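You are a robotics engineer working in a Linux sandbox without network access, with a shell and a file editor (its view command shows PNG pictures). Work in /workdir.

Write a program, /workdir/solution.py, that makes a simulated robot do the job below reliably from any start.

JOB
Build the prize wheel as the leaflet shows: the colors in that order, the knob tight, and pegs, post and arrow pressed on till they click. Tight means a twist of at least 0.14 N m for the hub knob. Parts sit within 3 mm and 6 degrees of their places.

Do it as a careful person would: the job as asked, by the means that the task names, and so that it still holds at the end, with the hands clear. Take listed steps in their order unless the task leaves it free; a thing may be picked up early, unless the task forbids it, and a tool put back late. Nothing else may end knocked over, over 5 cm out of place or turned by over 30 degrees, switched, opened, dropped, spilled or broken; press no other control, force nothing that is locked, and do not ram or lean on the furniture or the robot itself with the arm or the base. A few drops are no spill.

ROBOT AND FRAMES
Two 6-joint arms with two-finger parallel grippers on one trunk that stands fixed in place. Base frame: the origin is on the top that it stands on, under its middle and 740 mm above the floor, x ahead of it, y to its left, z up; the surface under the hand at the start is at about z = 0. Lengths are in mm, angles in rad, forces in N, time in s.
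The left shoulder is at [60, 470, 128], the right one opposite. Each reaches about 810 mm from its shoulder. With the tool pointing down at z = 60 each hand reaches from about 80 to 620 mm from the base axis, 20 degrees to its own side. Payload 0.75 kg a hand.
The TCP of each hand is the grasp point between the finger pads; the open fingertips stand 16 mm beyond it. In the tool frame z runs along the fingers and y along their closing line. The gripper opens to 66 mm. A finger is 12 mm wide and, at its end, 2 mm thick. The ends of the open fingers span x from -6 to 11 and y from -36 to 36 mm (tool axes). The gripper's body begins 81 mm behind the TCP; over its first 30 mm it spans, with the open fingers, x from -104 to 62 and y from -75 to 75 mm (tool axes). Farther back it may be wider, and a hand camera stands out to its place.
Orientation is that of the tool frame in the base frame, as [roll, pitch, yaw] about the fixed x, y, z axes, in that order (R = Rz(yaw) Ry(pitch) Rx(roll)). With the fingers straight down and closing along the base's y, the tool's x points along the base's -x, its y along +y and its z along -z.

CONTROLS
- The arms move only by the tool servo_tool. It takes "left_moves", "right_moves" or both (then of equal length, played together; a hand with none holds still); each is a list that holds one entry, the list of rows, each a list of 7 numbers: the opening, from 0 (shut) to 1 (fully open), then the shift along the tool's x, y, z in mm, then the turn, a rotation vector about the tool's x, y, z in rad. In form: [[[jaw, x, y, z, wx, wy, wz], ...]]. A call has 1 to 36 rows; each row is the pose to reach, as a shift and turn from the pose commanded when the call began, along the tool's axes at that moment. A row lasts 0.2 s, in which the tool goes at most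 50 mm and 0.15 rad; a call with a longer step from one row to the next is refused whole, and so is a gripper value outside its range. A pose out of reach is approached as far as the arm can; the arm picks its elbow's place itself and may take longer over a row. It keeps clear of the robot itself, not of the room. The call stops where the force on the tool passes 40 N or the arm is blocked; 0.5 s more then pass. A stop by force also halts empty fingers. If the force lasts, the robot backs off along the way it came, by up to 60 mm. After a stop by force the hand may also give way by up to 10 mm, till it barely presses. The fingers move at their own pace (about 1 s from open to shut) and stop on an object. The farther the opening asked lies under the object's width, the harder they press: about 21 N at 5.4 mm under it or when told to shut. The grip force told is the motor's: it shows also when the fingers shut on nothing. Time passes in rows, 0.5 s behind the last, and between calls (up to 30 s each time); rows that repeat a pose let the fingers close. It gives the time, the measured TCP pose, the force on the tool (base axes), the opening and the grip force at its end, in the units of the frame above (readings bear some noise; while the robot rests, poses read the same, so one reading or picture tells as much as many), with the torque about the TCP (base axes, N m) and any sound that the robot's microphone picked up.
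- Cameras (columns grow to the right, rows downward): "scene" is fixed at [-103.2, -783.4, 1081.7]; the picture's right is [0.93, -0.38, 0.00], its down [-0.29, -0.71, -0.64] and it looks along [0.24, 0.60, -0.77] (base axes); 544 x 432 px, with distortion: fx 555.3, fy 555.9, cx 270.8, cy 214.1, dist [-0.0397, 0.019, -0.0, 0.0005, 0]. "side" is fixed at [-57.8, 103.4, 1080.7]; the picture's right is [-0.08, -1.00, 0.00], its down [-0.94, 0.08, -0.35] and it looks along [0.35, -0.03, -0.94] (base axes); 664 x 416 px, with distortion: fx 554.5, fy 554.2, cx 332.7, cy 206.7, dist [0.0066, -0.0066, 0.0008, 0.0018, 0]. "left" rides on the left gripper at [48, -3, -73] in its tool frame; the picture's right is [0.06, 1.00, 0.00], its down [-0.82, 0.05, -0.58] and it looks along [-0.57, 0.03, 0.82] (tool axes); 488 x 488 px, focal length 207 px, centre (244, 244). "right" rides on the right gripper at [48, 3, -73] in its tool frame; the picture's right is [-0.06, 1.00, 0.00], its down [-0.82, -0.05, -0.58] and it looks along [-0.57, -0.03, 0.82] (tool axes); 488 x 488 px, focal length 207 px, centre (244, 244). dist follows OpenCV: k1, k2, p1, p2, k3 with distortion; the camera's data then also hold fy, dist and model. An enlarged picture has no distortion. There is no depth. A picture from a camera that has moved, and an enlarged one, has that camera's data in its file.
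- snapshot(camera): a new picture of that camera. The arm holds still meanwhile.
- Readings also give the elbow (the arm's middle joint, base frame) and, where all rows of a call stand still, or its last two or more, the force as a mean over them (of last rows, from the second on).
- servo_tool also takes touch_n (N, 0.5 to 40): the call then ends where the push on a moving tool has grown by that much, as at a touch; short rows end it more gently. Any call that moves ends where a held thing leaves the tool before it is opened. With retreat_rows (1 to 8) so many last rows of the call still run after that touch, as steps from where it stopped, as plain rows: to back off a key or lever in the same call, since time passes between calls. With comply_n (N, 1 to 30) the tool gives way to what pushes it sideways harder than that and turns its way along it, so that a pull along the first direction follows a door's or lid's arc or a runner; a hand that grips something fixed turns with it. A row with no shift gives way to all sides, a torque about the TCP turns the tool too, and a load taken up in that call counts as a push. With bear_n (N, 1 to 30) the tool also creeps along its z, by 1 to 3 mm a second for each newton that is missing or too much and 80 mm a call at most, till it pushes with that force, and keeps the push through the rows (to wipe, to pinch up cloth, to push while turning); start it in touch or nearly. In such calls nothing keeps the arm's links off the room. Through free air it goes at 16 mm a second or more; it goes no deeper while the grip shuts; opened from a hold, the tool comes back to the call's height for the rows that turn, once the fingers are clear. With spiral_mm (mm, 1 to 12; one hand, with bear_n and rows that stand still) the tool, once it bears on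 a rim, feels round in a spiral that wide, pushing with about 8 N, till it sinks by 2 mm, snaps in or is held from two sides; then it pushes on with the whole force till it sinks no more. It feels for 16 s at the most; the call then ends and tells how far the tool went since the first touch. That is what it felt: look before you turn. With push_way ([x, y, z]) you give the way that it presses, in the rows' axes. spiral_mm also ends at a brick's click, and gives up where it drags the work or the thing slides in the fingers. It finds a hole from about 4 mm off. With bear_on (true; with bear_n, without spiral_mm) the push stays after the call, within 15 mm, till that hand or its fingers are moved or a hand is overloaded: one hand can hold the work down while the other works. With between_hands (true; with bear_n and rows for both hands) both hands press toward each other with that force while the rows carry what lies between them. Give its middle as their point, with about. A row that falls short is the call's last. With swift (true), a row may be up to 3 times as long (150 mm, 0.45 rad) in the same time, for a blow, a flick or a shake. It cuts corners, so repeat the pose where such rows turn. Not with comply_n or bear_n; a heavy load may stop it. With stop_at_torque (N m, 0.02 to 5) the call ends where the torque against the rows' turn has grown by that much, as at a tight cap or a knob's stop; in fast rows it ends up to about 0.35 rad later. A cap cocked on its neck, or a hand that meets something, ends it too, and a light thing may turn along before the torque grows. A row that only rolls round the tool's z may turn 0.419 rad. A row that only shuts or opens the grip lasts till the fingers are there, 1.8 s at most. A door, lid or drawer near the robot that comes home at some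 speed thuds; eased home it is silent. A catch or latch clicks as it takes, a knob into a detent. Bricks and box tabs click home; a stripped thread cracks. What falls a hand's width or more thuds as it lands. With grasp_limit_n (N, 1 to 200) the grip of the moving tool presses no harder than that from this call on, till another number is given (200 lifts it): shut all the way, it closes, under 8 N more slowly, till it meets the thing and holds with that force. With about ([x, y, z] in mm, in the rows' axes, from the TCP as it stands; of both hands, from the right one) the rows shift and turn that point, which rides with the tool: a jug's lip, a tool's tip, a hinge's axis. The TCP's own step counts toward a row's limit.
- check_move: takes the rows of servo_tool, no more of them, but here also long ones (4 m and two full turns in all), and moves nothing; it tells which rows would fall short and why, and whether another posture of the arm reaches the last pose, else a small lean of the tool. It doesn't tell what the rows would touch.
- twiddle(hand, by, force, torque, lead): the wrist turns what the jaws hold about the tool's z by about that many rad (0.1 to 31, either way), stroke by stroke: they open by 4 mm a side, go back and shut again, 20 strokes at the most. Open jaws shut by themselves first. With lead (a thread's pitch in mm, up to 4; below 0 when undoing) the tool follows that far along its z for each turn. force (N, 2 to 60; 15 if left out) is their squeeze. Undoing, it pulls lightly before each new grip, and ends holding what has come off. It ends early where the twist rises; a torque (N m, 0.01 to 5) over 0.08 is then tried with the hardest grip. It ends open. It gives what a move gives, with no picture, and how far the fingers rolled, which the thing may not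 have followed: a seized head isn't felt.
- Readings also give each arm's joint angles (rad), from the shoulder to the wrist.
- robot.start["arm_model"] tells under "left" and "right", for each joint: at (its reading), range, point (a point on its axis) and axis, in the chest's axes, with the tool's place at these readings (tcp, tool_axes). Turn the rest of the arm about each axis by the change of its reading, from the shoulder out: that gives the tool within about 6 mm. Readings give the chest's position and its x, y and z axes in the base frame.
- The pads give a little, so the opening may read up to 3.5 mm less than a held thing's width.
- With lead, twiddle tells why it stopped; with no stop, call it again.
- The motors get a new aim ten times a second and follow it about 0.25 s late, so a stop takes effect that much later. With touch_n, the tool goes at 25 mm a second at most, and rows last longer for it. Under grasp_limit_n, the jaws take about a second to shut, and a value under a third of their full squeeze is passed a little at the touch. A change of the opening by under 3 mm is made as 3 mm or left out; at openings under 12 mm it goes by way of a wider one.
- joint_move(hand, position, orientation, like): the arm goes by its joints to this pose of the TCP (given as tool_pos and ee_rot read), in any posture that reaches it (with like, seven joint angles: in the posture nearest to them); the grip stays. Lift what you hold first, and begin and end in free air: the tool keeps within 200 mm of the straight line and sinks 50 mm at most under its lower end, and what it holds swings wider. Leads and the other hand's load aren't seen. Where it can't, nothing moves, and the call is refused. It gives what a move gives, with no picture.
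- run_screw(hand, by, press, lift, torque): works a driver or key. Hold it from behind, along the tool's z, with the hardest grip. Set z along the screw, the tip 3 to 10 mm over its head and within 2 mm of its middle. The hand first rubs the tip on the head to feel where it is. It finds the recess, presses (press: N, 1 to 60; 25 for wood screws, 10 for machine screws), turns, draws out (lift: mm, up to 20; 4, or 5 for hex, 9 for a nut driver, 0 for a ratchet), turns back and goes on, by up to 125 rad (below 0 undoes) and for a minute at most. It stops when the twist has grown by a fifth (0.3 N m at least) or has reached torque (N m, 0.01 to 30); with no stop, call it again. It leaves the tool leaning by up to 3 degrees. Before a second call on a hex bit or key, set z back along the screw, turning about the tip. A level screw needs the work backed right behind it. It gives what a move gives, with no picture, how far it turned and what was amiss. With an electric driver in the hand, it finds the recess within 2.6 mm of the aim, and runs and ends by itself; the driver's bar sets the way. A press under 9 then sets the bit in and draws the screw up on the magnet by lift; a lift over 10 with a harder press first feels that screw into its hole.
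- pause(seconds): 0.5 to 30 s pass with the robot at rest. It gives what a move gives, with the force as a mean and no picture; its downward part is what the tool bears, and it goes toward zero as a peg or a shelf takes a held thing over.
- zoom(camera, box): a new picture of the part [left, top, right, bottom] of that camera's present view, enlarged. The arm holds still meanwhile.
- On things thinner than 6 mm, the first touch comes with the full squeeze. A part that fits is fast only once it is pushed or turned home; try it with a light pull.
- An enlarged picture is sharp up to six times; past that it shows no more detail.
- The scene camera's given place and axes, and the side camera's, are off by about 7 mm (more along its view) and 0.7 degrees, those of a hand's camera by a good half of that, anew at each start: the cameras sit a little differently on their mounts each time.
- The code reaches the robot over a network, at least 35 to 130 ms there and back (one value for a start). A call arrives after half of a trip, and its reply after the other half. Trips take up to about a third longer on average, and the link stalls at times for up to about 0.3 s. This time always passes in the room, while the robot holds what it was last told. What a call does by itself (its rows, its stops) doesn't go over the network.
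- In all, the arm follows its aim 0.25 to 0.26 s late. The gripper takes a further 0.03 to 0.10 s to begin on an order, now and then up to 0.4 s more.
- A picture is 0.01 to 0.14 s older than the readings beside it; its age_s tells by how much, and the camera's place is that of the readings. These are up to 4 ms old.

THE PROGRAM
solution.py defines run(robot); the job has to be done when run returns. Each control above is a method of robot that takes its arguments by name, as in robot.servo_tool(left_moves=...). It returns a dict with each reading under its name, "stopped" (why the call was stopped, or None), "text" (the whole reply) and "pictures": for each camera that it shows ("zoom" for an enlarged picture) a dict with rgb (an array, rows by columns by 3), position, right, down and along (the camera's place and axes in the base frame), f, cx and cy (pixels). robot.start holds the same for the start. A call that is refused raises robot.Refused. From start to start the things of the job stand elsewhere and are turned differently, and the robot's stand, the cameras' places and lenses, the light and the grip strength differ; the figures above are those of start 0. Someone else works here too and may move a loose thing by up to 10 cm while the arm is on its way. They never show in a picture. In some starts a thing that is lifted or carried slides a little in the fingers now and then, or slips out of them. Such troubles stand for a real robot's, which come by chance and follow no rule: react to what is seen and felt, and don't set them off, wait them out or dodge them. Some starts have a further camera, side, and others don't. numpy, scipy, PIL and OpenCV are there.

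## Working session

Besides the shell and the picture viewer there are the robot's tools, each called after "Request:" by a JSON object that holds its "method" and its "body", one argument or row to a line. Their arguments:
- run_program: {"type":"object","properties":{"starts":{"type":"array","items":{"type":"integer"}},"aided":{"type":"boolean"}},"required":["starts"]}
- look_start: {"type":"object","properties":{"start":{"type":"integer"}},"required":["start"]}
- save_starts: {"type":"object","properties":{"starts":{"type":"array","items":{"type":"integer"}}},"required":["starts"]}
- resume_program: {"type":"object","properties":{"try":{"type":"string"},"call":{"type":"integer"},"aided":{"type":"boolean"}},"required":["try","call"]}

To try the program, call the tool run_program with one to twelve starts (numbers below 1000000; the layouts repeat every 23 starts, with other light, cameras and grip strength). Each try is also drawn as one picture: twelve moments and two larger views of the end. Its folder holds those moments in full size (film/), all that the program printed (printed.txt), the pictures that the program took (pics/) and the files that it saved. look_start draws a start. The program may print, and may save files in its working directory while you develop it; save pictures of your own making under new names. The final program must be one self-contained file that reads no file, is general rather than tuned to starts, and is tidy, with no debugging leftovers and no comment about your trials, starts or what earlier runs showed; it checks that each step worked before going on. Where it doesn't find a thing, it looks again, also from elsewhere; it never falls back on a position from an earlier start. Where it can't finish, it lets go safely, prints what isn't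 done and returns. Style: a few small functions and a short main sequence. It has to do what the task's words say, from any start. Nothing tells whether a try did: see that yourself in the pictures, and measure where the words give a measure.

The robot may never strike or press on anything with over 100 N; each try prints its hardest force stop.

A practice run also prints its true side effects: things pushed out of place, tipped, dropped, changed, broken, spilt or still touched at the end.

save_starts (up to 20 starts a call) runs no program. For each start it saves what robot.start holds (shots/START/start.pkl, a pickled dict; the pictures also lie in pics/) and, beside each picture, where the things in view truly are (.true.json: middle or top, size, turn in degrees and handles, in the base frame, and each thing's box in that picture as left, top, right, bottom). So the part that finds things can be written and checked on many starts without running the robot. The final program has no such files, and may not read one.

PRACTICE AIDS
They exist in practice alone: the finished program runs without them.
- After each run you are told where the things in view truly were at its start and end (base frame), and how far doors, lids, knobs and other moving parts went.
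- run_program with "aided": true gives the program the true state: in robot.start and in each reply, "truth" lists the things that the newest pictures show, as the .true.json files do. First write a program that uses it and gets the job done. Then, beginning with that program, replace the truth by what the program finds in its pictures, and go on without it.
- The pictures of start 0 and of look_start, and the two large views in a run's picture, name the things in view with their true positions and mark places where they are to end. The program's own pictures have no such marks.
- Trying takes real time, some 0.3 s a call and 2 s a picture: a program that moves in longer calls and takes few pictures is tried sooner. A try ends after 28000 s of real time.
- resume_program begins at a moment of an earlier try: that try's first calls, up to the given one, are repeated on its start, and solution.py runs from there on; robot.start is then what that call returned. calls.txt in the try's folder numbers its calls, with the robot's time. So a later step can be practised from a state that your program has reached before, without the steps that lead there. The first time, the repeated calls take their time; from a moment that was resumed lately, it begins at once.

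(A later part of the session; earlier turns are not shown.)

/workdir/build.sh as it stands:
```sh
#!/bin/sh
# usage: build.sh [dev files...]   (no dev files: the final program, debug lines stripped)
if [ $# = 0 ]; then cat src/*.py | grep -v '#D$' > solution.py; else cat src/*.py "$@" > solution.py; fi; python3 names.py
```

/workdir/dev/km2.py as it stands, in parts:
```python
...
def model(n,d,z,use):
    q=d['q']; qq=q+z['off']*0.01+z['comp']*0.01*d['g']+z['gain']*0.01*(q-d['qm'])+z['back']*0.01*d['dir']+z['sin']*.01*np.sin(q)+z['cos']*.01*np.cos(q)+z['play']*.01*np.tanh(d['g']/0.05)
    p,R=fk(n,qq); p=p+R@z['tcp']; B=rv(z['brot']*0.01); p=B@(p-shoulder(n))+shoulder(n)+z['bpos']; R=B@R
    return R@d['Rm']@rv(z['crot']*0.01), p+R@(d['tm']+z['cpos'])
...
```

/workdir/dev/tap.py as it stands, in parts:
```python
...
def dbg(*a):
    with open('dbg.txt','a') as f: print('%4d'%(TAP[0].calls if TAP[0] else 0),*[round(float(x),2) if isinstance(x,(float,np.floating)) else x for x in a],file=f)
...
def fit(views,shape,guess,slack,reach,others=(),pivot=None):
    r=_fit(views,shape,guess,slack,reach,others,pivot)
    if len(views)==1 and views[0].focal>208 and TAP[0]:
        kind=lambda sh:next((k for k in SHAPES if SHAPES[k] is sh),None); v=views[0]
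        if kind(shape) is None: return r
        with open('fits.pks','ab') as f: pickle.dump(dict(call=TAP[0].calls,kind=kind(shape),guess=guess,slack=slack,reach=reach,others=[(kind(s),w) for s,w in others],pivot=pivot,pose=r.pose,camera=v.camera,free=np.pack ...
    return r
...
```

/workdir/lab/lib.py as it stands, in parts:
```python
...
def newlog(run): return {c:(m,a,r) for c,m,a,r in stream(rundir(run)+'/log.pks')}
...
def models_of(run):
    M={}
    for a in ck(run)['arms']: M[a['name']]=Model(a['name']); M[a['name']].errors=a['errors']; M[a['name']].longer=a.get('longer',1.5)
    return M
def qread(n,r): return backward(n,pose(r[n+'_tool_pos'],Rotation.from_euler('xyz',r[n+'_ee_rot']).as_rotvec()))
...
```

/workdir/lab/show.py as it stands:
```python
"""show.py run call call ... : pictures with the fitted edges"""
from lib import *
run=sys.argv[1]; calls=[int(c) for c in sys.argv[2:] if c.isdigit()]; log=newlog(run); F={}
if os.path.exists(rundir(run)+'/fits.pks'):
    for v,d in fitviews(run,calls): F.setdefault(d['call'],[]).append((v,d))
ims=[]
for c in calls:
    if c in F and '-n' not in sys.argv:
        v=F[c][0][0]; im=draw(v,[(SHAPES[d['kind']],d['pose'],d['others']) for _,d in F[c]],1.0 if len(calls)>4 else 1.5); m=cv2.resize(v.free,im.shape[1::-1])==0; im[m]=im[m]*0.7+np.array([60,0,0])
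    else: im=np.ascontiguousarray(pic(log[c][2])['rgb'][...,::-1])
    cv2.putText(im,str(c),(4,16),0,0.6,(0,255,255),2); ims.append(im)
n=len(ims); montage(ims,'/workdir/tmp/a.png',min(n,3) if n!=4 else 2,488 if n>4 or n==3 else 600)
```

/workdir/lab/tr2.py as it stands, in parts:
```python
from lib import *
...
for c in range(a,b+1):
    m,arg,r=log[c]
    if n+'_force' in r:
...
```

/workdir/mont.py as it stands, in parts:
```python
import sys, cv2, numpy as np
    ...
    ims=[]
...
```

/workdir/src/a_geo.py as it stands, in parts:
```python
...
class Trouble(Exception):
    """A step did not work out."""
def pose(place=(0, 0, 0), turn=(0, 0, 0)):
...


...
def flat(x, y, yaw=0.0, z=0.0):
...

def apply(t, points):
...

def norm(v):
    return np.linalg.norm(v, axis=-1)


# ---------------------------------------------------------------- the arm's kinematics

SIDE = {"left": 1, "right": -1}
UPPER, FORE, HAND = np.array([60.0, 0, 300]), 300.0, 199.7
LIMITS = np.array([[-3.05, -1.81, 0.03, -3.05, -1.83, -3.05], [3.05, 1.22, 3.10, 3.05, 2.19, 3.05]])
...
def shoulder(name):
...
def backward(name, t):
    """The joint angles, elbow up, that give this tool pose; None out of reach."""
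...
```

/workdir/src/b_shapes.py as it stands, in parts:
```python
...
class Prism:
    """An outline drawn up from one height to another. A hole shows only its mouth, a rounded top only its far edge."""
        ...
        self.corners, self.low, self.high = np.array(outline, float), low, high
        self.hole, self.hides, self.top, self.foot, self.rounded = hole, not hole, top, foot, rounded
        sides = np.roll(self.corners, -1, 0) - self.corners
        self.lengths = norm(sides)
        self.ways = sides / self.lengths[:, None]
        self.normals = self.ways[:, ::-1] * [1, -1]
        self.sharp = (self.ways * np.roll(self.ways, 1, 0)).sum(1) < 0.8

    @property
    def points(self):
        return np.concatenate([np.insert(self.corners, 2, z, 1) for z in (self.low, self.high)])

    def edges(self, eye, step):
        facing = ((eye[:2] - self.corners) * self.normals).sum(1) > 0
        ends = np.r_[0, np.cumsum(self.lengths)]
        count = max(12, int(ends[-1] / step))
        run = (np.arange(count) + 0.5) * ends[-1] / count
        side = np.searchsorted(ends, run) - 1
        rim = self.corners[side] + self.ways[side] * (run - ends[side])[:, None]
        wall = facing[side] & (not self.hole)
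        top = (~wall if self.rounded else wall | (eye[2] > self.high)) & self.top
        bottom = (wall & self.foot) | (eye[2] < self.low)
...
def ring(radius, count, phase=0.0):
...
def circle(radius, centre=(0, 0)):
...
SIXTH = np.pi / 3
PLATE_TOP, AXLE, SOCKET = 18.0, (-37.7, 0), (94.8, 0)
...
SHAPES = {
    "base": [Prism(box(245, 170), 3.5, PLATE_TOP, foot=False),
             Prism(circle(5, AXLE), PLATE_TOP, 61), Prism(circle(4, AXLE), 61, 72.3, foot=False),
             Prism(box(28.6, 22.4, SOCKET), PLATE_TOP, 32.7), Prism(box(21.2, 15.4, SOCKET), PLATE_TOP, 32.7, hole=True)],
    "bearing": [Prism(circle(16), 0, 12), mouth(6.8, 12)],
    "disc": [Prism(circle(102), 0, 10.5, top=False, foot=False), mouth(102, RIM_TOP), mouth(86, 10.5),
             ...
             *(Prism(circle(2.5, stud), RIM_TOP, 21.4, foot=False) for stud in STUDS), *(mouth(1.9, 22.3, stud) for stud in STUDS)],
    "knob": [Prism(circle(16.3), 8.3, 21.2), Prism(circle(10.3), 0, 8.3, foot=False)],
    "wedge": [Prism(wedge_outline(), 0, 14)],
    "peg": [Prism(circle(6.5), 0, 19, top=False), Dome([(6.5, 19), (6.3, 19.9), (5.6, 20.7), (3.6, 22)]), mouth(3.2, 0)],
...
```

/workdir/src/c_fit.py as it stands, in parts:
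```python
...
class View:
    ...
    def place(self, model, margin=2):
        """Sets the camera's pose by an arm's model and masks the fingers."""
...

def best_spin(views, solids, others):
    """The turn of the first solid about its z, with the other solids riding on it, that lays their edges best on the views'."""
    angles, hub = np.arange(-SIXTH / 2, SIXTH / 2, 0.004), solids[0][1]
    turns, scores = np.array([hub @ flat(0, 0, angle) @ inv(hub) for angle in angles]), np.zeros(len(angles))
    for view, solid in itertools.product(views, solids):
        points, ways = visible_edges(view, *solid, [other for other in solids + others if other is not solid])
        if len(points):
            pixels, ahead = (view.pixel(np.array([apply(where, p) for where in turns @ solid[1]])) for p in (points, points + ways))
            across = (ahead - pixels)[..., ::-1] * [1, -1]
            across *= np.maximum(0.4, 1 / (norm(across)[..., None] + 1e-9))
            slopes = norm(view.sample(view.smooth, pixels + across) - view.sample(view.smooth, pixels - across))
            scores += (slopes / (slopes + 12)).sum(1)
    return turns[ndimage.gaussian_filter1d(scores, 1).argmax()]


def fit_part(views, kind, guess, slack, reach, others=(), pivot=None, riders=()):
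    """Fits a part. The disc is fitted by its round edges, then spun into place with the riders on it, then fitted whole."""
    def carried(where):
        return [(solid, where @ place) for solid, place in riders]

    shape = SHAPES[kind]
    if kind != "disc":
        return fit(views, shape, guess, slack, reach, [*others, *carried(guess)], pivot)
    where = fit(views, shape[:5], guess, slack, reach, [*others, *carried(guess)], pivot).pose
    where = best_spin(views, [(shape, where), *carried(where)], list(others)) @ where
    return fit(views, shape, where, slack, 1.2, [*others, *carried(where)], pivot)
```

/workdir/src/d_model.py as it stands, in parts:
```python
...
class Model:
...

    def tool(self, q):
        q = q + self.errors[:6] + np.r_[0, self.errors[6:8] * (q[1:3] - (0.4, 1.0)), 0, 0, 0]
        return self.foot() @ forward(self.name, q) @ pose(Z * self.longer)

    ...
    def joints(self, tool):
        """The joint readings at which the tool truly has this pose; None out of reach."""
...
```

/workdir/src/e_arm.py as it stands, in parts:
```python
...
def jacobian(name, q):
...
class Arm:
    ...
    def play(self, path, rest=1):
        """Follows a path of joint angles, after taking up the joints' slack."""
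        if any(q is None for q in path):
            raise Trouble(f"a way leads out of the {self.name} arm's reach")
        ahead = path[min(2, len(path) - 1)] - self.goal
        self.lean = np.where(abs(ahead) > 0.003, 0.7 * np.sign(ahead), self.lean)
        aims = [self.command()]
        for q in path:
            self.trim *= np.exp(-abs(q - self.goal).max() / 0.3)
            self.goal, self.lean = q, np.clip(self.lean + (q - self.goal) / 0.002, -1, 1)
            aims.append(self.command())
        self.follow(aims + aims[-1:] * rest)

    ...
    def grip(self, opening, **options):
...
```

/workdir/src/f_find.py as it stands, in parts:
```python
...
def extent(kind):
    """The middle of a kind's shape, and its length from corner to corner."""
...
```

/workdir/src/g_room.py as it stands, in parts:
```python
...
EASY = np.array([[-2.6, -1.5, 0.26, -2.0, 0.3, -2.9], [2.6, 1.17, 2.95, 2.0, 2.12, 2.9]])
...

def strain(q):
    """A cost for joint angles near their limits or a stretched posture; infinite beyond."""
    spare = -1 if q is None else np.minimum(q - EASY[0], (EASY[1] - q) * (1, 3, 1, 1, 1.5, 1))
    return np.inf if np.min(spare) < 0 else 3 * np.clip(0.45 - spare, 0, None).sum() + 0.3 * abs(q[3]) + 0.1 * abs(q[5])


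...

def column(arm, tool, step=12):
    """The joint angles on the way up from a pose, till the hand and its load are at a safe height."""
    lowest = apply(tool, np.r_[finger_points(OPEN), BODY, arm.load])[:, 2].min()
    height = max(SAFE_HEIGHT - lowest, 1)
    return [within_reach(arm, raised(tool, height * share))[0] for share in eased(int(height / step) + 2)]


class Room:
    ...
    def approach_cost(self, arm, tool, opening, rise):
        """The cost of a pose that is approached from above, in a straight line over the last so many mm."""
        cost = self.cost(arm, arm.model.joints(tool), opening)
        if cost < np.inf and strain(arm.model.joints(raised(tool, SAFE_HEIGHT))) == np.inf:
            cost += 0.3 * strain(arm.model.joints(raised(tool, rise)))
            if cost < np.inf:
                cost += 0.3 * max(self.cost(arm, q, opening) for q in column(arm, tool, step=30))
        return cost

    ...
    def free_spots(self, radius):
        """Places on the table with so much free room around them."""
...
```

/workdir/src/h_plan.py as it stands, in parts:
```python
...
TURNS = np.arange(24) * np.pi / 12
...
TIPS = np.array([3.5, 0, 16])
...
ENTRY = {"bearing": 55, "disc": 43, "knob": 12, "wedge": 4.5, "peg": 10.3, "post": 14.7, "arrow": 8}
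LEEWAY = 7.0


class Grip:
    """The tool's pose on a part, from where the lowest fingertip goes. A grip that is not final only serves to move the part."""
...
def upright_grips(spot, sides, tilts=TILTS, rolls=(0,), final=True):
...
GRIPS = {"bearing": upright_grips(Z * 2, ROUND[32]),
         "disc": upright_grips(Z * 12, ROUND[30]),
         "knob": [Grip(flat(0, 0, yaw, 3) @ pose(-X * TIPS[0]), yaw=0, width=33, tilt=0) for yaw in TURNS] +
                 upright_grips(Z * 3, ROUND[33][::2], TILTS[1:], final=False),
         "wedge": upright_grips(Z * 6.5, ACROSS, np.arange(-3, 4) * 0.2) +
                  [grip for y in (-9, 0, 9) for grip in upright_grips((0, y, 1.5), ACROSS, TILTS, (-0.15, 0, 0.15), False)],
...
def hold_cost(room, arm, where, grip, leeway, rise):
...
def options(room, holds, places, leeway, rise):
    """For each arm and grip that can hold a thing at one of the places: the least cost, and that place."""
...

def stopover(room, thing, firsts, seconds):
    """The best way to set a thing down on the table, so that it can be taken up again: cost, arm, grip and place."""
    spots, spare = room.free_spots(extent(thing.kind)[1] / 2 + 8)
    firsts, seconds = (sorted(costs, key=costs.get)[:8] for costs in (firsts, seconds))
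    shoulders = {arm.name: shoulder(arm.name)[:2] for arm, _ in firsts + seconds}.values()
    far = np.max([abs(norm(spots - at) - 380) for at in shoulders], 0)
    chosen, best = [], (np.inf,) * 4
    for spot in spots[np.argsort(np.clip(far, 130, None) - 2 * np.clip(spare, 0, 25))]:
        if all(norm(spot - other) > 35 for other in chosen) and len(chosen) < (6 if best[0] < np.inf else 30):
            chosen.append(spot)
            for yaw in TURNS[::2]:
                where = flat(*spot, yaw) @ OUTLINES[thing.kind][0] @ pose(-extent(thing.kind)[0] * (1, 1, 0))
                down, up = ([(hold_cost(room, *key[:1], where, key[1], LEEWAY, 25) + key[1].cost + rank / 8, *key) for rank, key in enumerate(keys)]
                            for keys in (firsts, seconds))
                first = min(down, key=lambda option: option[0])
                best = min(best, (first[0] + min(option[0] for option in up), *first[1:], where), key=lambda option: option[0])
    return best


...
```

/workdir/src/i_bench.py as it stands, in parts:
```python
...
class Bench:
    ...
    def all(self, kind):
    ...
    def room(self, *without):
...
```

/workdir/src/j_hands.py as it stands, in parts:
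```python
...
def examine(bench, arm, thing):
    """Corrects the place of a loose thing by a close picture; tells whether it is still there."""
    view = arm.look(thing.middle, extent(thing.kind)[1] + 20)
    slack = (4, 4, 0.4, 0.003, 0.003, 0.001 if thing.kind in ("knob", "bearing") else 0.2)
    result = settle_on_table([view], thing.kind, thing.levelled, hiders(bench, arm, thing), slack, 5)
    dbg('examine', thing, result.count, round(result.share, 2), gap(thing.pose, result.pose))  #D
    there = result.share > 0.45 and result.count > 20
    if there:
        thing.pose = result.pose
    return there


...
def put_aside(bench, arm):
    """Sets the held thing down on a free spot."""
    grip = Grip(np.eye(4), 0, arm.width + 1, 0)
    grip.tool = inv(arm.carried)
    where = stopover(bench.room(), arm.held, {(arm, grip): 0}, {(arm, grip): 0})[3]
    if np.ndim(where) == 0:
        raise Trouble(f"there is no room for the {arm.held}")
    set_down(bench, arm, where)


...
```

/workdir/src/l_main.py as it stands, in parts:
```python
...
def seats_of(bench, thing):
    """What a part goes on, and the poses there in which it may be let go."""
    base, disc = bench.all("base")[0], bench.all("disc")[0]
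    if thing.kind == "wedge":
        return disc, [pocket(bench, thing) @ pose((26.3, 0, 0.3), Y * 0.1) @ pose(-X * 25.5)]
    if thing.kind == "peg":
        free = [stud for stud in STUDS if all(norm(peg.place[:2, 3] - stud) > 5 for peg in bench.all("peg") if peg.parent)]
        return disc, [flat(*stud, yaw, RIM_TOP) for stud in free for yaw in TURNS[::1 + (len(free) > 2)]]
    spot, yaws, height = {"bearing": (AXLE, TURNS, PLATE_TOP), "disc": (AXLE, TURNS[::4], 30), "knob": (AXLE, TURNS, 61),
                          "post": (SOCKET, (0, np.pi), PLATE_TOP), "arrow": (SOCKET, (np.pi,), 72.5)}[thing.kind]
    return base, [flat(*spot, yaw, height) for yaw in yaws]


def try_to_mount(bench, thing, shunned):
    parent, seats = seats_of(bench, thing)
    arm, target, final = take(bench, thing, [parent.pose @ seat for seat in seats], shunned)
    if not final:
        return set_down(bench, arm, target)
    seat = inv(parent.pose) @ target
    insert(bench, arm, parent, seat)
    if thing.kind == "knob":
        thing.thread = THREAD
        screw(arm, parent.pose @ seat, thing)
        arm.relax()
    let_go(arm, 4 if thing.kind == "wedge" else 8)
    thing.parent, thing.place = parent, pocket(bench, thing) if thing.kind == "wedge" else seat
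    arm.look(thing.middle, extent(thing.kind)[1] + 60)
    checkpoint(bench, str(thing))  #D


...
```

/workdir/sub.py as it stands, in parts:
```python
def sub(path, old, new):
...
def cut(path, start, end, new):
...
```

```bash
cd /workdir && python3 - <<'EOF'
from sub import *
sub('src/b_shapes.py','''    "knob": [Prism(circle(16.3), 8.3, 21.2), Prism(circle(10.3), 0, 8.3, foot=False)],
''','''    "knob": [Prism(ring(16.3 + 0.45 * np.cos(np.arange(96) * np.pi / 4)[:, None], 96), 8.3, 19.6, rounded=True),
             Prism(circle(10.3), 0, 8.3, foot=False)],
''')
sub('src/b_shapes.py','''LYING = ''','''# of the parts that are nearly round: their round outline, and the angle after which the rest repeats
ROUND_PARTS = {"disc": (SHAPES["disc"][:5], SIXTH), "knob": ([Prism(circle(16.3), 8.3, 19.6, rounded=True)], SIXTH / 2)}
LYING = ''')
sub('src/c_fit.py','def best_spin(views, solids, others):','def best_spin(views, solids, others, period):')
sub('src/c_fit.py','np.arange(-SIXTH / 2, SIXTH / 2, 0.004)','np.arange(-period / 2, period / 2, 0.004)')
cut('src/c_fit.py','def fit_part(',None,'''def fit_part(views, kind, guess, slack, reach, others=(), pivot=None, riders=()):
    """Fits a part. A nearly round one is fitted by its round edges, spun into place with the riders on it, then fitted whole."""
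    def carried(where):
        return [(solid, where @ place) for solid, place in riders]

    shape = SHAPES[kind]
    if kind in ROUND_PARTS:
        outline, period = ROUND_PARTS[kind]
        guess, reach = fit(views, outline, guess, slack, reach, [*others, *carried(guess)], pivot).pose, 1.2
        guess = best_spin(views, [(shape, guess), *carried(guess)], list(others), period) @ guess
    return fit(views, shape, guess, slack, reach, [*others, *carried(guess)], pivot)
''')
sub('src/d_model.py','''    def tool(self, q):''','''    @property
    def limits(self):
        """The lowest and highest joint readings that keep the joints off their stops."""
        return LIMITS + [0.05 - np.minimum(self.errors[:6], 0), -0.05 - np.maximum(self.errors[:6], 0)]

    def tool(self, q):''')
sub('src/e_arm.py','''        for q in path:
            self.trim''','''        for q in np.clip(path, *self.model.limits):
            self.trim''')
cut('src/g_room.py','def strain(q):','def column(','''def strain(arm, q):
    """A cost for joint angles near their limits or a stretched posture; infinite beyond."""
    low, high = np.clip(EASY, *arm.model.limits)
    spare = -1 if q is None else np.minimum(q - low, (high - q) * (1, 3, 1, 1, 1.5, 1))
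    return np.inf if np.min(spare) < 0 else 3 * np.clip(0.45 - spare, 0, None).sum() + 0.3 * abs(q[3]) + 0.1 * abs(q[5])


def within_reach(arm, tool):
    """The joint angles for a pose, drawn toward the shoulder and tilted as far as needed."""
    inward = (shoulder(arm.name) - apply(tool, -Z * HAND)) * (1, 1, 0)
    for pull in range(0, 160, 6):
        q = arm.model.joints(pose(inward / norm(inward) * pull) @ tool)
        if q is not None and q[2] > EASY[0, 2]:
            q[4] = min(q[4], EASY[1, 4], arm.model.limits[1, 4])
            return q
    return None


''')
s=open('src/g_room.py').read().replace('strain(q)','strain(arm, q)').replace('strain(arm.model','strain(arm, arm.model').replace('height * share))[0]','height * share))'); open('src/g_room.py','w').write(s)
sub('src/h_plan.py','for yaw in TURNS] +\n                 upright_grips(Z * 3','for yaw in TURNS[1::2]] +\n                 upright_grips(Z * 3')
cut('src/h_plan.py','def stopover(',None,'''def cheapest(option):
    return option[0]


def stopover(room, thing, firsts, seconds):
    """The best way to set a thing down on the table with one of the first holds, for one of the second: cost, arm, grip, place."""
    spots, spare = room.free_spots(extent(thing.kind)[1] / 2 + 8)
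    best = np.inf, None, None, None
    for arms in itertools.product(*(dict.fromkeys(arm for arm, _ in costs) for costs in (firsts, seconds))):
        holds = [sorted(((cost, *key) for key, cost in costs.items() if key[0] is arm), key=cheapest)[:8]
                 for arm, costs in zip(arms, (firsts, seconds))]
        far = np.max([abs(norm(spots - shoulder(arm.name)[:2]) - 380) for arm in arms], 0)
        chosen = []
        for spot in spots[np.argsort(np.clip(far, 80, None) - 2 * np.clip(spare, 0, 25))]:
            if all(norm(spot - other) > 35 for other in chosen) and len(chosen) < (5 if best[0] < np.inf else 25):
                chosen.append(spot)
                for yaw in TURNS[::2]:
                    where = flat(*spot, yaw) @ thing.rest @ pose(-extent(thing.kind)[0] * (1, 1, 0))
                    down, up = (min(((cost + hold_cost(room, arm, where, grip, LEEWAY, 25), arm, grip) for cost, arm, grip in some),
                                    key=cheapest) for some in holds)
                    best = min(best, (down[0] + up[0], *down[1:], where), key=cheapest)
    return best


def plan(room, arms, thing, seats, shunned=()):
    """The arm and grip to take a thing with, where to bring it, and whether that is one of its seats."""
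    holds = list(itertools.product(arms, GRIPS[thing.kind]))
    picks = options(room, holds, [thing.pose], LEEWAY, 25)
    holds = [(arm, grip) for arm, grip in holds if grip.final and ((arm, grip) in picks or grip.cost < 1)]
    places = options(room, holds, seats, LEEWAY - 2, ENTRY[thing.kind] + 12)
    firsts, seconds = ({key: cost + key[1].cost + 3 * shunned.count(key) for key, (cost, _) in found.items()} for found in (picks, places))
    if not firsts or not seconds:
        raise Trouble(f"no hand can {'mount' if firsts else 'take'} the {thing}")
    cost, *best = min(((picks[key][0] + seconds[key], *key, places[key][1], True) for key in seconds if key in picks),
                      key=cheapest, default=(np.inf,))
    if cost > min(firsts.values()) + min(seconds.values()) + DETOUR:
        relay = stopover(room, thing, firsts, seconds)
        cost, *best = min((cost, *best), (relay[0] + DETOUR, *relay[1:], False), key=cheapest)
    if cost == np.inf:
        raise Trouble(f"no way to bring the {thing} to its seat")
    dbg('plan', thing, best[0].name, GRIPS[thing.kind].index(best[1]), round(cost, 1), '' if best[3] else ('RELAY', best[2][:2, 3]))  #D
    return best
''')
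sub('src/h_plan.py','LEEWAY = 7.0\n','LEEWAY = 7.0\n# the cost of setting a part down on its way\nDETOUR = 3.5\n')
sub('src/j_hands.py','    if np.ndim(where) == 0:','    if where is None:')
sub('src/j_hands.py','0.001 if thing.kind in ("knob", "bearing") else 0.2','0.001 if thing.kind == "bearing" else 0.2')
sub('src/l_main.py','''    spot, yaws, height = {"bearing": (AXLE, TURNS, PLATE_TOP), "disc": (AXLE, TURNS[::4], 30), "knob": (AXLE, TURNS, 61),
''','''    if thing.kind == "knob":
        return disc, [flat(0, 0, yaw, 31) for yaw in TURNS]
    spot, yaws, height = {"bearing": (AXLE, TURNS, PLATE_TOP), "disc": (AXLE, TURNS[::4], 30),
''')
EOF
sed -i 's/key=lambda option: option\[0\]/key=cheapest/' src/*.py && python3 - <<'EOF'
from sub import *
sub('src/h_plan.py','''def cheapest(option):
    return option[0]


''','')
sub('src/a_geo.py','''def norm(v):
    return np.linalg.norm(v, axis=-1)
''','''def norm(v):
    return np.linalg.norm(v, axis=-1)


def cheapest(option):
    return option[0]
''')
EOF
./build.sh dev/tap.py; cd lab; time python3 p1.py 0 5 | tr '\n' ';' | sed 's/  */ /g; s/plan //g'
```

```text
start 0; bearing left 14 0.2 ; disc left 42 0.0 ; knob left 3 0.4 ; red wedge right 9 1.5 ; blue wedge right 3 0.8 ; yellow wedge right 3 1.2 ; purple wedge right 0 2.9 ; orange wedge right 99 4.3 ('RELAY', array([165.05, 30. ])); orange wedge left 10 0.6 ; green wedge left 10 0.7 ; peg left 55 5.1 ('RELAY', array([455.474, 369.5 ])); peg left 5 1.4 ; peg left 7 3.7 ; peg right 25 5.7 ('RELAY', array([ 289., -165.])); peg right 5 1.6 ; peg left 5 1.7 ; peg left 27 7.1 ('RELAY', array([439., 300.])); peg left 5 1.5 ; peg left 50 8.1 ('RELAY', array([200.5 , -9.526])); peg right 11 2.8 ; post left 26 2.7 ; arrow left 27 1.9 ;start 5; bearing right 35 0.0 ; disc left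 35 0.4 ; knob left 38 5.2 ('RELAY', array([345., 285.])); knob left 3 0.2 ; red wedge right 10 1.1 ; blue wedge right 10 0.9 ; yellow wedge right 3 1.9 ; purple wedge right 3 0.9 ; orange wedge right 36 4.8 ('RELAY', array([ 90. , -104.95])); orange wedge left 10 1.2 ; green wedge right 10 0.9 ; peg right 20 4.8 ('RELAY', array([ 454., -420.])); peg right 5 1.3 ; peg left 20 4.8 ('RELAY', array([335.474, 335.5 ])); peg left 5 1.3 ; peg left 5 2.2 ; peg right 40 4.2 ; peg right 55 5.3 ('RELAY', array([ 410.474, -339.5 ])); peg right 5 1.4 ; peg right 5 1.6 ; post left 24 6.4 ('RELAY', array([165., 30.])); post right 7 0.1 ; arrow left 21 4.7 ('RELAY', array([135. , -22.575])); arrow right 0 0.6 ;
real	0m33.112s
user	0m33.139s
sys	0m0.152s
```

Request:
{"method": "run_program", "body": {
  "starts": [1,3],
  "aided": true
}}

```text
start 1: the program ran to its end; ended at 1617 s after 769 calls; force stops 0; side effects: none; picture: runs/030_start1/film.png
truly, at the start (base frame, mm): wheel base middle [345.0, 32.0, 37.0], turned -91.0 degrees; thrust bearing middle [57.0, 272.0, 6.0], turned -15.0 degrees; prize wheel disc middle [378.0, 338.0, 15.0], turned 83.0 degrees; red wedge middle [105.0, -328.0, 7.0], turned -76.0 degrees; blue wedge middle [436.0, -163.0, 7.0], turned -22.0 degrees; yellow wedge middle [347.0, -343.0, 7.0], turned 12.0 degrees; purple wedge middle [564.0, -231.0, 7.0], turned -43.0 degrees; orange wedge middle [312.0, -171.0, 7.0], turned 165.0 degrees; green wedge middle [87.0, -124.0, 7.0], turned 174.0 degrees; wheel peg middle [500.0, 29.0, 7.0], turned -65.0 degrees; wheel peg middle [196.0, 110.0, 7.0], turned -6.0 degrees; wheel peg middle [231.0, 241.0, 7.0], turned 60.0 degrees; wheel peg middle [152.0, 235.0, 7.0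], turned 144.0 degrees; wheel peg middle [280.0, 199.0, 7.0], turned -10.0 degrees; wheel peg middle [165.0, -128.0, 7.0], turned -9.0 degrees; hub knob middle [229.0, 371.0, 11.0], turned -89.0 degrees
truly, at the end (base frame, mm): wheel base middle [344.0, 32.0, 37.0], turned -91.0 degrees; thrust bearing middle [345.0, 69.0, 24.0], turned 23.0 degrees; prize wheel disc middle [345.0, 70.0, 45.0], turned 35.0 degrees; red wedge middle [286.0, 65.0, 44.0], turned -85.0 degrees; blue wedge middle [320.0, 16.0, 44.0], turned -25.0 degrees; yellow wedge middle [379.0, 21.0, 44.0], turned 35.0 degrees; purple wedge middle [405.0, 75.0, 44.0], turned 95.0 degrees; orange wedge middle [370.0, 124.0, 44.0], turned 155.0 degrees; green wedge middle [310.0, 118.0, 44.0], turned -144.0 degrees; wheel peg middle [500.0, 29.0, 7.0], turned -65.0 degrees; wheel peg middle [268.0, 15.0, 53.0], turned -161.0 degrees; wheel peg middle [336.0, 163.0, 58.0], turned 40.0 degrees; wheel peg middle [152.0, 235.0, 7.0], turned 144.0 degrees; wheel peg middle [280.0, 199.0, 7.0], turned -10.0 degrees; wheel peg middle [165.0, -128.0, 7.0], turned -9.0 degrees; hub knob middle [345.0, 70.0, 72.0], turned -76.0 degrees
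trying again: the left arm stopped in row 4 (left hand): the held thing left the tool; the commanded pose is now the measured one
trying again: no hand can take the peg
trying again: no hand can take the peg
trying again: no hand can take the peg
trying again: no hand can take the peg
trying again: no hand can take the peg
trying again: no hand can take the peg
trying again: no hand can take the peg
not finished: the peg could not be mounted

start 3: the program ran to its end; ended at 1112 s after 553 calls; force stops 0; side effects: none; picture: runs/030_start3/film.png
truly, at the start (base frame, mm): wheel base middle [362.0, -25.0, 37.0], turned -90.0 degrees; thrust bearing middle [328.0, 406.0, 6.0], turned 52.0 degrees; prize wheel disc middle [394.0, 250.0, 15.0], turned -87.0 degrees; red wedge middle [321.0, -483.0, 7.0], turned -174.0 degrees; blue wedge middle [433.0, -243.0, 7.0], turned -7.0 degrees; yellow wedge middle [324.0, -225.0, 7.0], turned -171.0 degrees; purple wedge middle [58.0, -177.0, 7.0], turned -63.0 degrees; orange wedge middle [382.0, -363.0, 7.0], turned 169.0 degrees; green wedge middle [144.0, -358.0, 7.0], turned 169.0 degrees; wheel peg middle [223.0, -1.0, 7.0], turned -166.0 degrees; wheel peg middle [294.0, -315.0, 7.0], turned 127.0 degrees; wheel peg middle [152.0, 18.0, 7.0], turned -58.0 degrees; wheel peg middle [96.0, -38.0, 7.0], turned 102.0 degrees; wheel peg middle [170.0, -226.0, 7.0], turned -96.0 degrees; wheel peg middle [123.0, -90.0, 7.0], turned -60.0 degrees; hub knob middle [225.0, 60.0, 11.0], turned -148.0 degrees
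truly, at the end (base frame, mm): wheel base middle [362.0, -25.0, 37.0], turned -90.0 degrees; thrust bearing middle [362.0, 12.0, 24.0], turned 9.0 degrees; prize wheel disc middle [362.0, 13.0, 45.0], turned -90.0 degrees; red wedge middle [321.0, -483.0, 7.0], turned -174.0 degrees; blue wedge middle [433.0, -243.0, 7.0], turned -7.0 degrees; yellow wedge middle [324.0, -225.0, 7.0], turned -171.0 degrees; purple wedge middle [422.0, 13.0, 44.0], turned 91.0 degrees; orange wedge middle [382.0, -363.0, 7.0], turned 169.0 degrees; green wedge middle [144.0, -358.0, 7.0], turned 169.0 degrees; wheel peg middle [223.0, -1.0, 7.0], turned -166.0 degrees; wheel peg middle [294.0, -315.0, 7.0], turned 127.0 degrees; wheel peg middle [152.0, 18.0, 7.0], turned -58.0 degrees; wheel peg middle [96.0, -38.0, 7.0], turned 102.0 degrees; wheel peg middle [170.0, -226.0, 7.0], turned -96.0 degrees; wheel peg middle [123.0, -90.0, 7.0], turned -60.0 degrees; hub knob middle [362.0, 12.0, 72.0], turned -175.0 degrees
trying again: the fingers missed the green wedge
trying again: the fingers missed the green wedge
trying again: the fingers missed the green wedge
trying again: the fingers missed the green wedge
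trying again: the fingers missed the green wedge
trying again: the fingers missed the green wedge
trying again: the fingers missed the green wedge
trying again: the fingers missed the green wedge
not finished: the green wedge could not be mounted
```

```bash
cd /workdir; cat > d.sh <<'EOF'
#!/bin/sh
# d.sh RUN from to [grep pattern] : dbg lines
awk -v a=$2 -v b=$3 '$1+0>=a && $1+0<=b' runs/$1*/dbg.txt | grep -v -e refine -e sigma -e '^ \[' | grep -E "${4:-.}" | sed 's/  */ /g; s/\[ /[/g; s/\. / /g; s/ \]/]/g; s/\.\]/]/g' | cut -c1-${W:-150}
EOF
chmod +x d.sh; ./d.sh 030_start1 0 600 'CHECK|RETRY|TROUBLE|TEXT|plan|found|touch|missing' | tr '\n' ';'; echo; ./d.sh 030_start1 640 770
```

```text
 59 missing ['arrow', 'peg']; 101 touch right [375 -210] 2.29 5 [-9.3, -9.4, 11.5]; 107 touch left [345 195] 0.92 5 [-2.9, 3.6, 11.6]; 108 CHECKPOINT known cpu 111; 108 plan bearing left 133 0.3 ; 136 CHECKPOINT bearing cpu 112; 136 plan disc left 154 0.0 ; 160 RETRY disc; 173 CHECKPOINT disc cpu 114; 173 plan knob left 9 0.4 ; 315 CHECKPOINT knob cpu 117; 315 plan red wedge right 39 5.1 ('RELAY', array([149.95, 0])); 334 plan red wedge left 3 0.6 ; 361 CHECKPOINT red wedge cpu 121; 361 plan green wedge left 9 3.6 ; 390 CHECKPOINT green wedge cpu 122; 390 plan blue wedge right 3 0.8 ; 419 CHECKPOINT blue wedge cpu 123; 419 plan yellow wedge right 3 1.0 ; 447 CHECKPOINT yellow wedge cpu 124; 447 plan orange wedge right 99 4.3 ('RELAY', array([135.05, -45])); 467 plan orange wedge left 10 0.6 ; 494 CHECKPOINT orange wedge cpu 127; 494 plan purple wedge right 0 2.9 ; 530 CHECKPOINT purple wedge cpu 128; 530 plan peg left 20 4.9 ('RELAY', array([454., 420])); 550 plan peg left 5 1.3 ; 572 TEXT servo_tool heard: snap; 576 CHECKPOINT peg cpu 135; 576 plan peg left 5 1.6 ; 578 plan peg left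 5 1.5 ; 581 plan peg left 10 1.9 ;
 669 found again peg [342.72 191.31 0] [349.06 219.12 6.52] 0.76
 669 plan peg left 5 2.0 
 672 examine peg 0 0.0 [0 0 -0.02 -0 0 0]
 723 found again peg [349.06 219.12 0] [349.25 219.12 6.52] 0.79
 723 plan peg left 5 1.9 
 726 examine peg 0 0.0 [0 0 -0.02 -0 0 0]
 740 found again peg [349.25 219.12 0] [711.81 302.44 6.48] 0.61
 740 TROUBLE no hand can take the peg
 740 CHECKPOINT trouble cpu 202
 744 TROUBLE no hand can take the peg
 744 CHECKPOINT trouble cpu 202
 748 TROUBLE no hand can take the peg
 748 CHECKPOINT trouble cpu 203
 752 TROUBLE no hand can take the peg
 752 CHECKPOINT trouble cpu 203
 756 TROUBLE no hand can take the peg
 756 CHECKPOINT trouble cpu 203
 760 TROUBLE no hand can take the peg
 760 CHECKPOINT trouble cpu 204
 764 TROUBLE no hand can take the peg
 764 CHECKPOINT trouble cpu 204
```

```bash
cd /workdir && ./d.sh 030_start3 0 400 'CHECK|RETRY|TROUBLE|TEXT|plan|found|touch|missing' | tr '\n' ';'; echo; ./d.sh 030_start3 370 440
```

```text
 59 missing ['post']; 97 missing ['post']; 140 touch right [240 -165] 2.82 5 [-0.1, 0.5, 14.6]; 147 touch left [285 150] 0.42 4 [-6.9, 8.3, 16.7]; 148 CHECKPOINT known cpu 110; 148 plan bearing left 161 0.0 ; 177 CHECKPOINT bearing cpu 111; 177 plan disc left 133 0.0 ; 209 CHECKPOINT disc cpu 113; 209 plan knob left 10 0.1 ; 352 CHECKPOINT knob cpu 116; 352 plan purple wedge right 1 3.5 ; 380 CHECKPOINT purple wedge cpu 118; 380 plan green wedge right 45 6.6 ('RELAY', array([179.95, -60])); 399 TROUBLE the fingers missed the green wedge; 399 CHECKPOINT trouble cpu 119;
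 375 hover 5 4.29 [0.03 0.02 0.01]
 376 dip [0.14 -0.5 2.68] [-8.3, -9.6, 0.5]
 377 dip [-0.18 -0.72 -0.74] [-15.9, -16.9, -0.7]
 377 down [-0.18 -0.72 -0.74] [-15.9, -16.9, -0.7]
 380 CHECKPOINT purple wedge cpu 118
 380 plan green wedge right 45 6.6 ('RELAY', array([179.95, -60]))
 382 examine green wedge 169 0.99 [-1.72 0.06 0.65 -0 0 -0.01]
 385 examine green wedge 166 0.99 [-0.39 0.09 -0.04 -0 -0 0.01]
 395 hover 9 72.96 [0.28 -0.05 -0.12]
 397 sink [8.37 3.34 62.47]
 398 grip 0.0 24.3
 399 TROUBLE the fingers missed the green wedge
 399 CHECKPOINT trouble cpu 119
 403 plan green wedge right 46 7.4 ('RELAY', array([179.95, -60]))
 405 examine green wedge 168 1.0 [0.38 -0.18 -0.61 0 0 -0.01]
 408 examine green wedge 165 1.0 [-0.1 -0.57 0.53 -0 0 0.01]
 415 hover 6 76.48 [0.21 0.63 -0.1]
 417 sink [4.44 1.58 64.78]
 418 grip 0.0 23.6
 419 TROUBLE the fingers missed the green wedge
 419 CHECKPOINT trouble cpu 120
 423 plan green wedge right 26 7.9 ('RELAY', array([135.04, 120.03]))
 426 examine green wedge 162 0.9 [0.03 0.42 -0.26 0 0 -0]
 429 examine green wedge 193 0.87 [-0.37 0.16 0.94 -0.01 -0.01 0.01]
 437 hover 7 78.12 [-0.15 0.06 0.06]
 439 sink [3.46 2.27 65.4]
 440 grip 0.0 24.6
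```

```bash
cd /workdir && ./d.sh 030_start1 550 668 ; cd lab; python3 tr2.py 030_start3 right 381 397 | cut -c1-150; python3 - <<'EOF'
from lib import *
l=newlog('030_start3')
for c in (384,386,387): print(l[c][2]['text'][-700:], qread('right',l[c][2]))
print(models_of('030_start3')['right'].errors[:6])
EOF
```

```text
 550 plan peg left 5 1.3 
 552 examine peg 91 1.0 [1.09 1.87 -0.19 0 0 0.01]
 555 examine peg 108 1.0 [-0.34 0.45 0.31 0 -0 -0]
 557 hover 1 2.9 [0.47 0.51 -0.35]
 558 sink [-0.45 -1.39 -0.27]
 559 grip 11.5 33.2
 561 hold peg 69 1.0 [-0.03 0.12 0.95 -0 -0.03 -0] 11.5
 564 locate disc 350 0.92 [-0.45 0.44 0.95 -0 -0 0.01] [-0.47 0.47 0.95]
 566 hold peg 69 1.0 [0.23 -0.07 -0.48 -0 0.01 -0.01] 11.5
 567 locate disc 318 0.86 [0.01 -0.11 0.86 -0 -0 -0] [-0.07 -0.08 0.63]
 569 hover 1 4.99 [-0.15 -0.26 -0.31]
 571 push 3 [0.77 2.59 3.17] [3.0, -7.1, 8.8]
 572 TEXT servo_tool heard: snap
 572 push 6 [0.61 4.81 -1.63] [5.4, 0.4, 11.1]
 576 CHECKPOINT peg cpu 135
 576 plan peg left 5 1.6 
 578 examine peg 129 0.93 [11.15 19.36 -0.02 0 0 -3.12]
 578 plan peg left 5 1.5 
 581 examine peg 137 1.0 [-10.69 -19.11 -0.48 0 0 -3.14]
 581 plan peg left 10 1.9 
 584 examine peg 88 0.97 [-0.39 0.5 0.14 -0 0 -0]
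 587 examine peg 106 1.0 [-0.19 0.37 0.26 0 -0 0]
 589 hover 1 2.13 [0.52 -0.39 0.04]
 590 sink [-0.95 -0.13 0.46]
 591 grip 11.9 32.6
 593 hold peg 67 1.0 [-0.17 -0 -0.13 -0 0.01 -0.01] 11.9
 596 locate disc 269 0.87 [0.32 0.54 0.39 0 -0 -0] [0.3 0.5 0.39]
 598 hold peg 67 1.0 [0.31 -0.03 -0.62 0 0.01 0.01] 11.9
 599 locate disc 260 0.83 [-0.01 0.68 0.48 -0 0 0] [-0.15 0.71 0.37]
 605 hover 5 2.78 [0.03 -0 -0.02]
 607 push 3 [1.16 -2.54 5.48] [-4.9, -2.0, 7.4]
 608 push 6 [0.87 -4.09 1.9] [-3.0, -5.1, 12.7]
 609 push 9 [0.2 -4.48 0.3] [-6.4, -5.8, 19.3]
 610 push 12 [-4.11 -5.94 -7.32] [1.2, -10.9, 20.8]
 611 TEXT servo_tool stopped in row 4 (left hand): the held thing left the tool; the commanded pose is now the measured one
 612 TROUBLE the left arm stopped in row 4 (left hand): the held thing left the tool; the commanded pose is now the measured one
 612 CHECKPOINT trouble cpu 138
 616 plan peg left 11 5.2 
 619 examine peg 0 0.0 [0 0 0 0 0 0]
381 servo [ 153.6 -361.8  111.1] [0. 0. 0. 0. 0. 0.] [9.0, 5.6, -1.2] -0.04 66.0 0.0
383 servo [ 153.5 -362.4  110.7] [-3.  1.  1. -1.  0. -0.] [8.9, 4.4, 0.8] 0.01 58.1 0.1
384 servo [ 151.7 -361.5   88.2] [ -0.  46.  53.   8. -88. -14.] [0.8, -1.1, 6.2] 0.02 58.1 0.0
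386 servo [ 151.6 -361.7   87.7] [ -1.  51.  52.   7. -87. -17.] [-2.3, -0.5, 3.7] 0.0 58.1 0.0
387 servo [ 152.7 -361.8   86.1] [ -2.  56.  53.   6. -95. -21.] [-2.0, 1.2, 4.3] 0.0 58.1 0.1
388 servo [ 155.1 -360.9   84.7] [  -6.   57.   55.    8. -109.  -23.] [-1.0, 0.3, 0.4] 0.07 58.1 0.0
389 servo [ 159.2 -358.3   83. ] [  -6.   57.   54.   13. -131.  -20.] [0.9, -0.3, 1.2] 0.08 58.1 0.0
390 servo [ 161.9 -357.3   81.8] [  -6.   56.   55.   13. -146.  -17.] [1.8, 0.3, -0.3] 0.1 58.1 0.1
391 servo [ 165.5 -356.    80.1] [  -6.   58.   54.   12. -165.  -17.] [1.8, 1.7, 2.5] 0.1 58.1 0.0
392 servo [ 168.  -355.4   79.5] [ -10.   57.   54.   14. -175.  -17.] [-2.7, 0.6, 1.9] 0.1 58.1 0.0
393 servo [ 171.6 -353.5   78. ] [  -7.   57.   54.   14. -196.  -12.] [-0.2, -2.3, 2.4] 0.14 58.1 0.1
394 servo [ 174.4 -351.3   77.1] [  -7.   57.   54.   19. -212.  -12.] [1.2, 1.4, 1.0] 0.06 58.1 0.1
395 servo [ 175.  -350.9   76.8] [  -9.   57.   55.   21. -216.  -14.] [-3.8, -2.9, 2.5] 0.12 58.1 0.1
396 servo [ 167.3 -355.6   70.1] [ -11.   99.   63.   16. -199.  -16.] [0.3, 2.2, 4.3] -0.09 58.1 0.1
397 servo [ 160.6 -358.4   65.4] [ -11.  126.   73.   17. -190.  -16.] [1.7, 0.1, 3.4] -0.04 58.1 0.0
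 0.1
left_joint angles: [0.182, -0.417, 0.0, 1.932, -0.005, 1.658, 0.188]
left_elbow: [-6.0, 482.1, 426.0]
right_tool_pos: [162.6, -364.5, 98.4]
right_ee_rot: [-3.112, -0.473, 2.943]
right_force: [0.8, -1.1, 6.2]
right_moment: [-0.17, 0.25, 0.02]
right_gripper_width: 58.1
right_grip_force: 0.0
right_joint angles: [0.45, -0.337, 0.0, 2.449, 0.257, 1.438, 0.553]
right_elbow: [20.9, -489.0, 430.8]
right hand out of reach, approached as far as the arm can: row 6 (row 6: the arm would meet the robot's body; short by 9.0 mm and 0.0 rad)
right joints allow a turn about the tool's z of: [2.443, -0.175]
chest position: [-0.0, 0.1, 128.1]
chest axes: [[1.0, 0.0, 0.0], [0.0, 1.0, 0.0], [0.0, 0.0, 1.0]] [ 0.451 -0.337  2.45   0.257  1.437  0.555]
force: 0.0
left_joint angles: [0.182, -0.417, 0.0, 1.932, -0.005, 1.658, 0.188]
left_elbow: [-6.0, 482.1, 426.0]
right_tool_pos: [162.5, -364.7, 97.9]
right_ee_rot: [-3.11, -0.477, 2.945]
right_force: [-2.3, -0.5, 3.7]
right_moment: [-0.04, 0.2, 0.0]
right_gripper_width: 58.1
right_grip_force: 0.0
right_joint angles: [0.45, -0.332, 0.0, 2.45, 0.257, 1.436, 0.552]
right_elbow: [22.9, -488.0, 431.0]
right hand out of reach, approached as far as the arm can: row 3 (row 3: the arm would meet the robot's body; short by 5.0 mm and 0.0 rad)
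right joints allow a turn about the tool's z of: [2.443, 0.0]
chest position: [-0.0, 0.1, 128.1]
chest axes: [[1.0, 0.0, 0.0], [0.0, 1.0, 0.0], [0.0, 0.0, 1.0]] [ 0.45  -0.333  2.45   0.256  1.438  0.551]
ce: 0.1
left_joint angles: [0.182, -0.417, 0.0, 1.932, -0.005, 1.658, 0.188]
left_elbow: [-6.0, 482.1, 426.0]
right_tool_pos: [163.6, -364.8, 96.3]
right_ee_rot: [-3.11, -0.475, 2.946]
right_force: [-2.0, 1.2, 4.3]
right_moment: [-0.02, 0.27, 0.0]
right_gripper_width: 58.1
right_grip_force: 0.1
right_joint angles: [0.449, -0.326, 0.0, 2.45, 0.255, 1.431, 0.546]
right_elbow: [24.0, -486.9, 431.0]
right hand out of reach, approached as far as the arm can: row 4 (row 4: the arm would meet the robot's body; short by 3.0 mm and 0.017 rad)
right joints allow a turn about the tool's z of: [2.443, 0.0]
chest position: [-0.0, 0.1, 128.1]
chest axes: [[1.0, 0.0, 0.0], [0.0, 1.0, 0.0], [0.0, 0.0, 1.0]] [ 0.449 -0.327  2.451  0.255  1.431  0.548]
[-0.019  0.002 -0.002  0.036  0.007 -0.016]
```

```bash
cd /workdir/lab; cat > tr3.py <<'EOF'
from lib import *
run,n,a,b=sys.argv[1],sys.argv[2],int(sys.argv[3]),int(sys.argv[4]); log=newlog(run); M=models_of(os.environ.get('CAL',run)); q0=None; what=sys.argv[5:]; aim=None
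for c in range(1,b+1):
    if c not in log: continue
    m,arg,r=log[c]
    if m=='joint_move' and arg['hand']==n: aim=pose(arg['position'],Rotation.from_euler('xyz',arg['orientation']).as_rotvec())
    if m=='servo_tool' and n+'_moves' in arg and aim is not None: row=arg[n+'_moves'][0][-1]; aim=aim@pose(row[1:4],row[4:])
    if n+'_force' in r and c>=a:
        q=qread(n,r); T=r.get('truth',[]); T=T['things'] if isinstance(T,dict) else T
        if q0 is None: q0=q; print('q',q,'Jz',jacobian(n,q)[2].round(0),'z',M[n].tool(q)[:3,2])
        print(c,apply(M[n].tool(q),TIPS).round(1),((q-q0)*1000).round(0),'lag',((backward(n,aim)-q)*1000).round(0) if aim is not None else '',r[n+'_force'],r[n+'_gripper_width'],*[(t['centre'],t['yaw'],t['tilt']) for t in T if any(w in t['name'] for w in what) and t['centre'][2]>30])
EOF
python3 tr3.py 030_start1 left 604 612 disc peg base | sed 's/  */ /g; s/\. / /g; s/\.0//g';  python3 tr3.py 030_start1 left 569 573 disc peg| sed 's/  */ /g; s/\. / /g; s/\.0//g'; python3 show.py 030_start1 598 599 619
```

```text
q [-0.366 0.47 1.807 -165 1.402 2.287] Jz [ 0 -381 -192 -131 115 0.] z [-0.468 -0.743 -0.479]
604 [349.2 159.8 67.6] [0 0 0 0 0 0.] lag [ -1 -24 -5 -5 3 -4.] [3.6, -0.3, -2.9] 11.9 ([344, 32, 37], -91, 0) ([345, 70, 45], 28, 0) ([262, 26, 53], -168, 1) ([350, 163, 66], 58, 1)
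605 [349.2 160.1 67.3] [-0 -2 1 3 -3 -1.] lag [ -1 -23 -6 -3 5 -3.] [3.3, -1.7, -1.9] 11.9 ([344, 32, 37], -91, 0) ([345, 70, 45], 28, 0) ([262, 26, 53], -168, 1) ([350, 164, 66], 58, 1)
606 [348.1 160.5 61.5] [-0 15 -0 3 0 1.] lag [-1 -3 -5 -4 3 -5.] [-6.8, 2.9, 4.6] 11.9 ([344, 32, 37], -91, 0) ([345, 70, 45], 28, 1) ([262, 26, 54], -168, 0) ([349, 164, 60], 58, 2)
607 [346 160.6 59.7] [-6 16 -2 16 -0 -1.] lag [ 5 -1 -1 21 -6 -4.] [-4.9, -2, 7.4] 11.9 ([344, 32, 37], -91, 0) ([345, 70, 45], 29, 2) ([263, 24, 55], -167, 1) ([347, 164, 58], 58, 1)
608 [344.7 161.5 56 ] [-11 16 -1 33 -10 5.] lag [10 8 1 39 -8 -6.] [-3, -5.1, 12.7] 11.9 ([344, 32, 37], -91, 0) ([345, 70, 45], 30, 2) ([264, 22, 55], -166, 1) ([345, 165, 55], 58, 7)
609 [344.5 162.2 54.4] [-13 16 -5 46 -12 13.] lag [ 12 19 9 61 -20 -6.] [-6.4, -5.8, 19.3] 11.9 ([344, 32, 37], -91, 0) ([345, 70, 45], 31, 2) ([264, 22, 56], -165, 1) ([345, 165, 54], 59, 11)
610 [345.2 166.3 46.6] [-15 16 -3 82 -36 14.] lag [15 26 10 61 -8 -4.] [1.2, -10.9, 20.8] 10.8 ([344, 32, 37], -91, 0) ([345, 70, 45], 32, 2) ([265, 20, 56], -164, 1) ([343, 165, 54], 75, 10)
611 [340.4 187.3 10.7] [ -1 70 7 172 -60 35.] lag [ 0 -7 5 2 -3 -8.] [-1.4, -0.2, 0.2] 0 ([344, 32, 37], -91, 0) ([345, 70, 45], 35, 0) ([268, 15, 53], -161, 1) ([336, 163, 58], 40, 1)
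612 [340.3 187.3 10.7] [ -1 71 6 172 -59 34.] lag [ 0 -22 -5 -4 3 1.] [0.8, 0.4, -0.1] 0 ([344, 32, 37], -91, 0) ([345, 70, 45], 35, 0) ([268, 15, 53], -161, 1) ([336, 163, 58], 40, 1)
q [-1.469 0.737 1.208 0.865 1.644 -266] Jz [ 0 -464 -218 141 82 0.] z [ 0.727 0.359 -0.585]
569 [265 25.1 70.7] [0 0 0 0 0 0.] lag [ 0 -25 -2 8 -1 -3.] [-1.7, 13.9, -2.4] 11.5 ([345, 70, 45], 28, 0) ([262, 24, 68], -168, 1)
570 [265.2 26.1 61.2] [ 0 18 4 1 -5 -8.] lag [ 0 -2 -6 4 5 5.] [-1.7, 10.6, 5] 11.5 ([345, 70, 45], 28, 2) ([262, 25, 58], -168, 1)
571 [264.4 28.1 58.2] [ 5 20 2 -17 -2 -5.] lag [ -4 -1 -2 -18 -3 5.] [3, -7.1, 8.8] 11.5 ([345, 70, 45], 27, 2) ([262, 27, 56], -167, 2)
572 [263.6 30.1 53.3] [ 13 19 4 -46 -9 -8.] lag [-12 9 0 -29 -7 3.] [5.4, 0.4, 11.1] 11.5 ([345, 70, 45], 26, 2) ([261, 29, 51], -166, 2)
573 [265.1 26.6 55.6] [ 0 27 8 0 -11 -16.] lag [ 0 -2 -6 5 2 3.] [0.5, 6.5, 3.7] 11.5 ([345, 70, 45], 28, 0) ([262, 26, 53], -168, 2)
```

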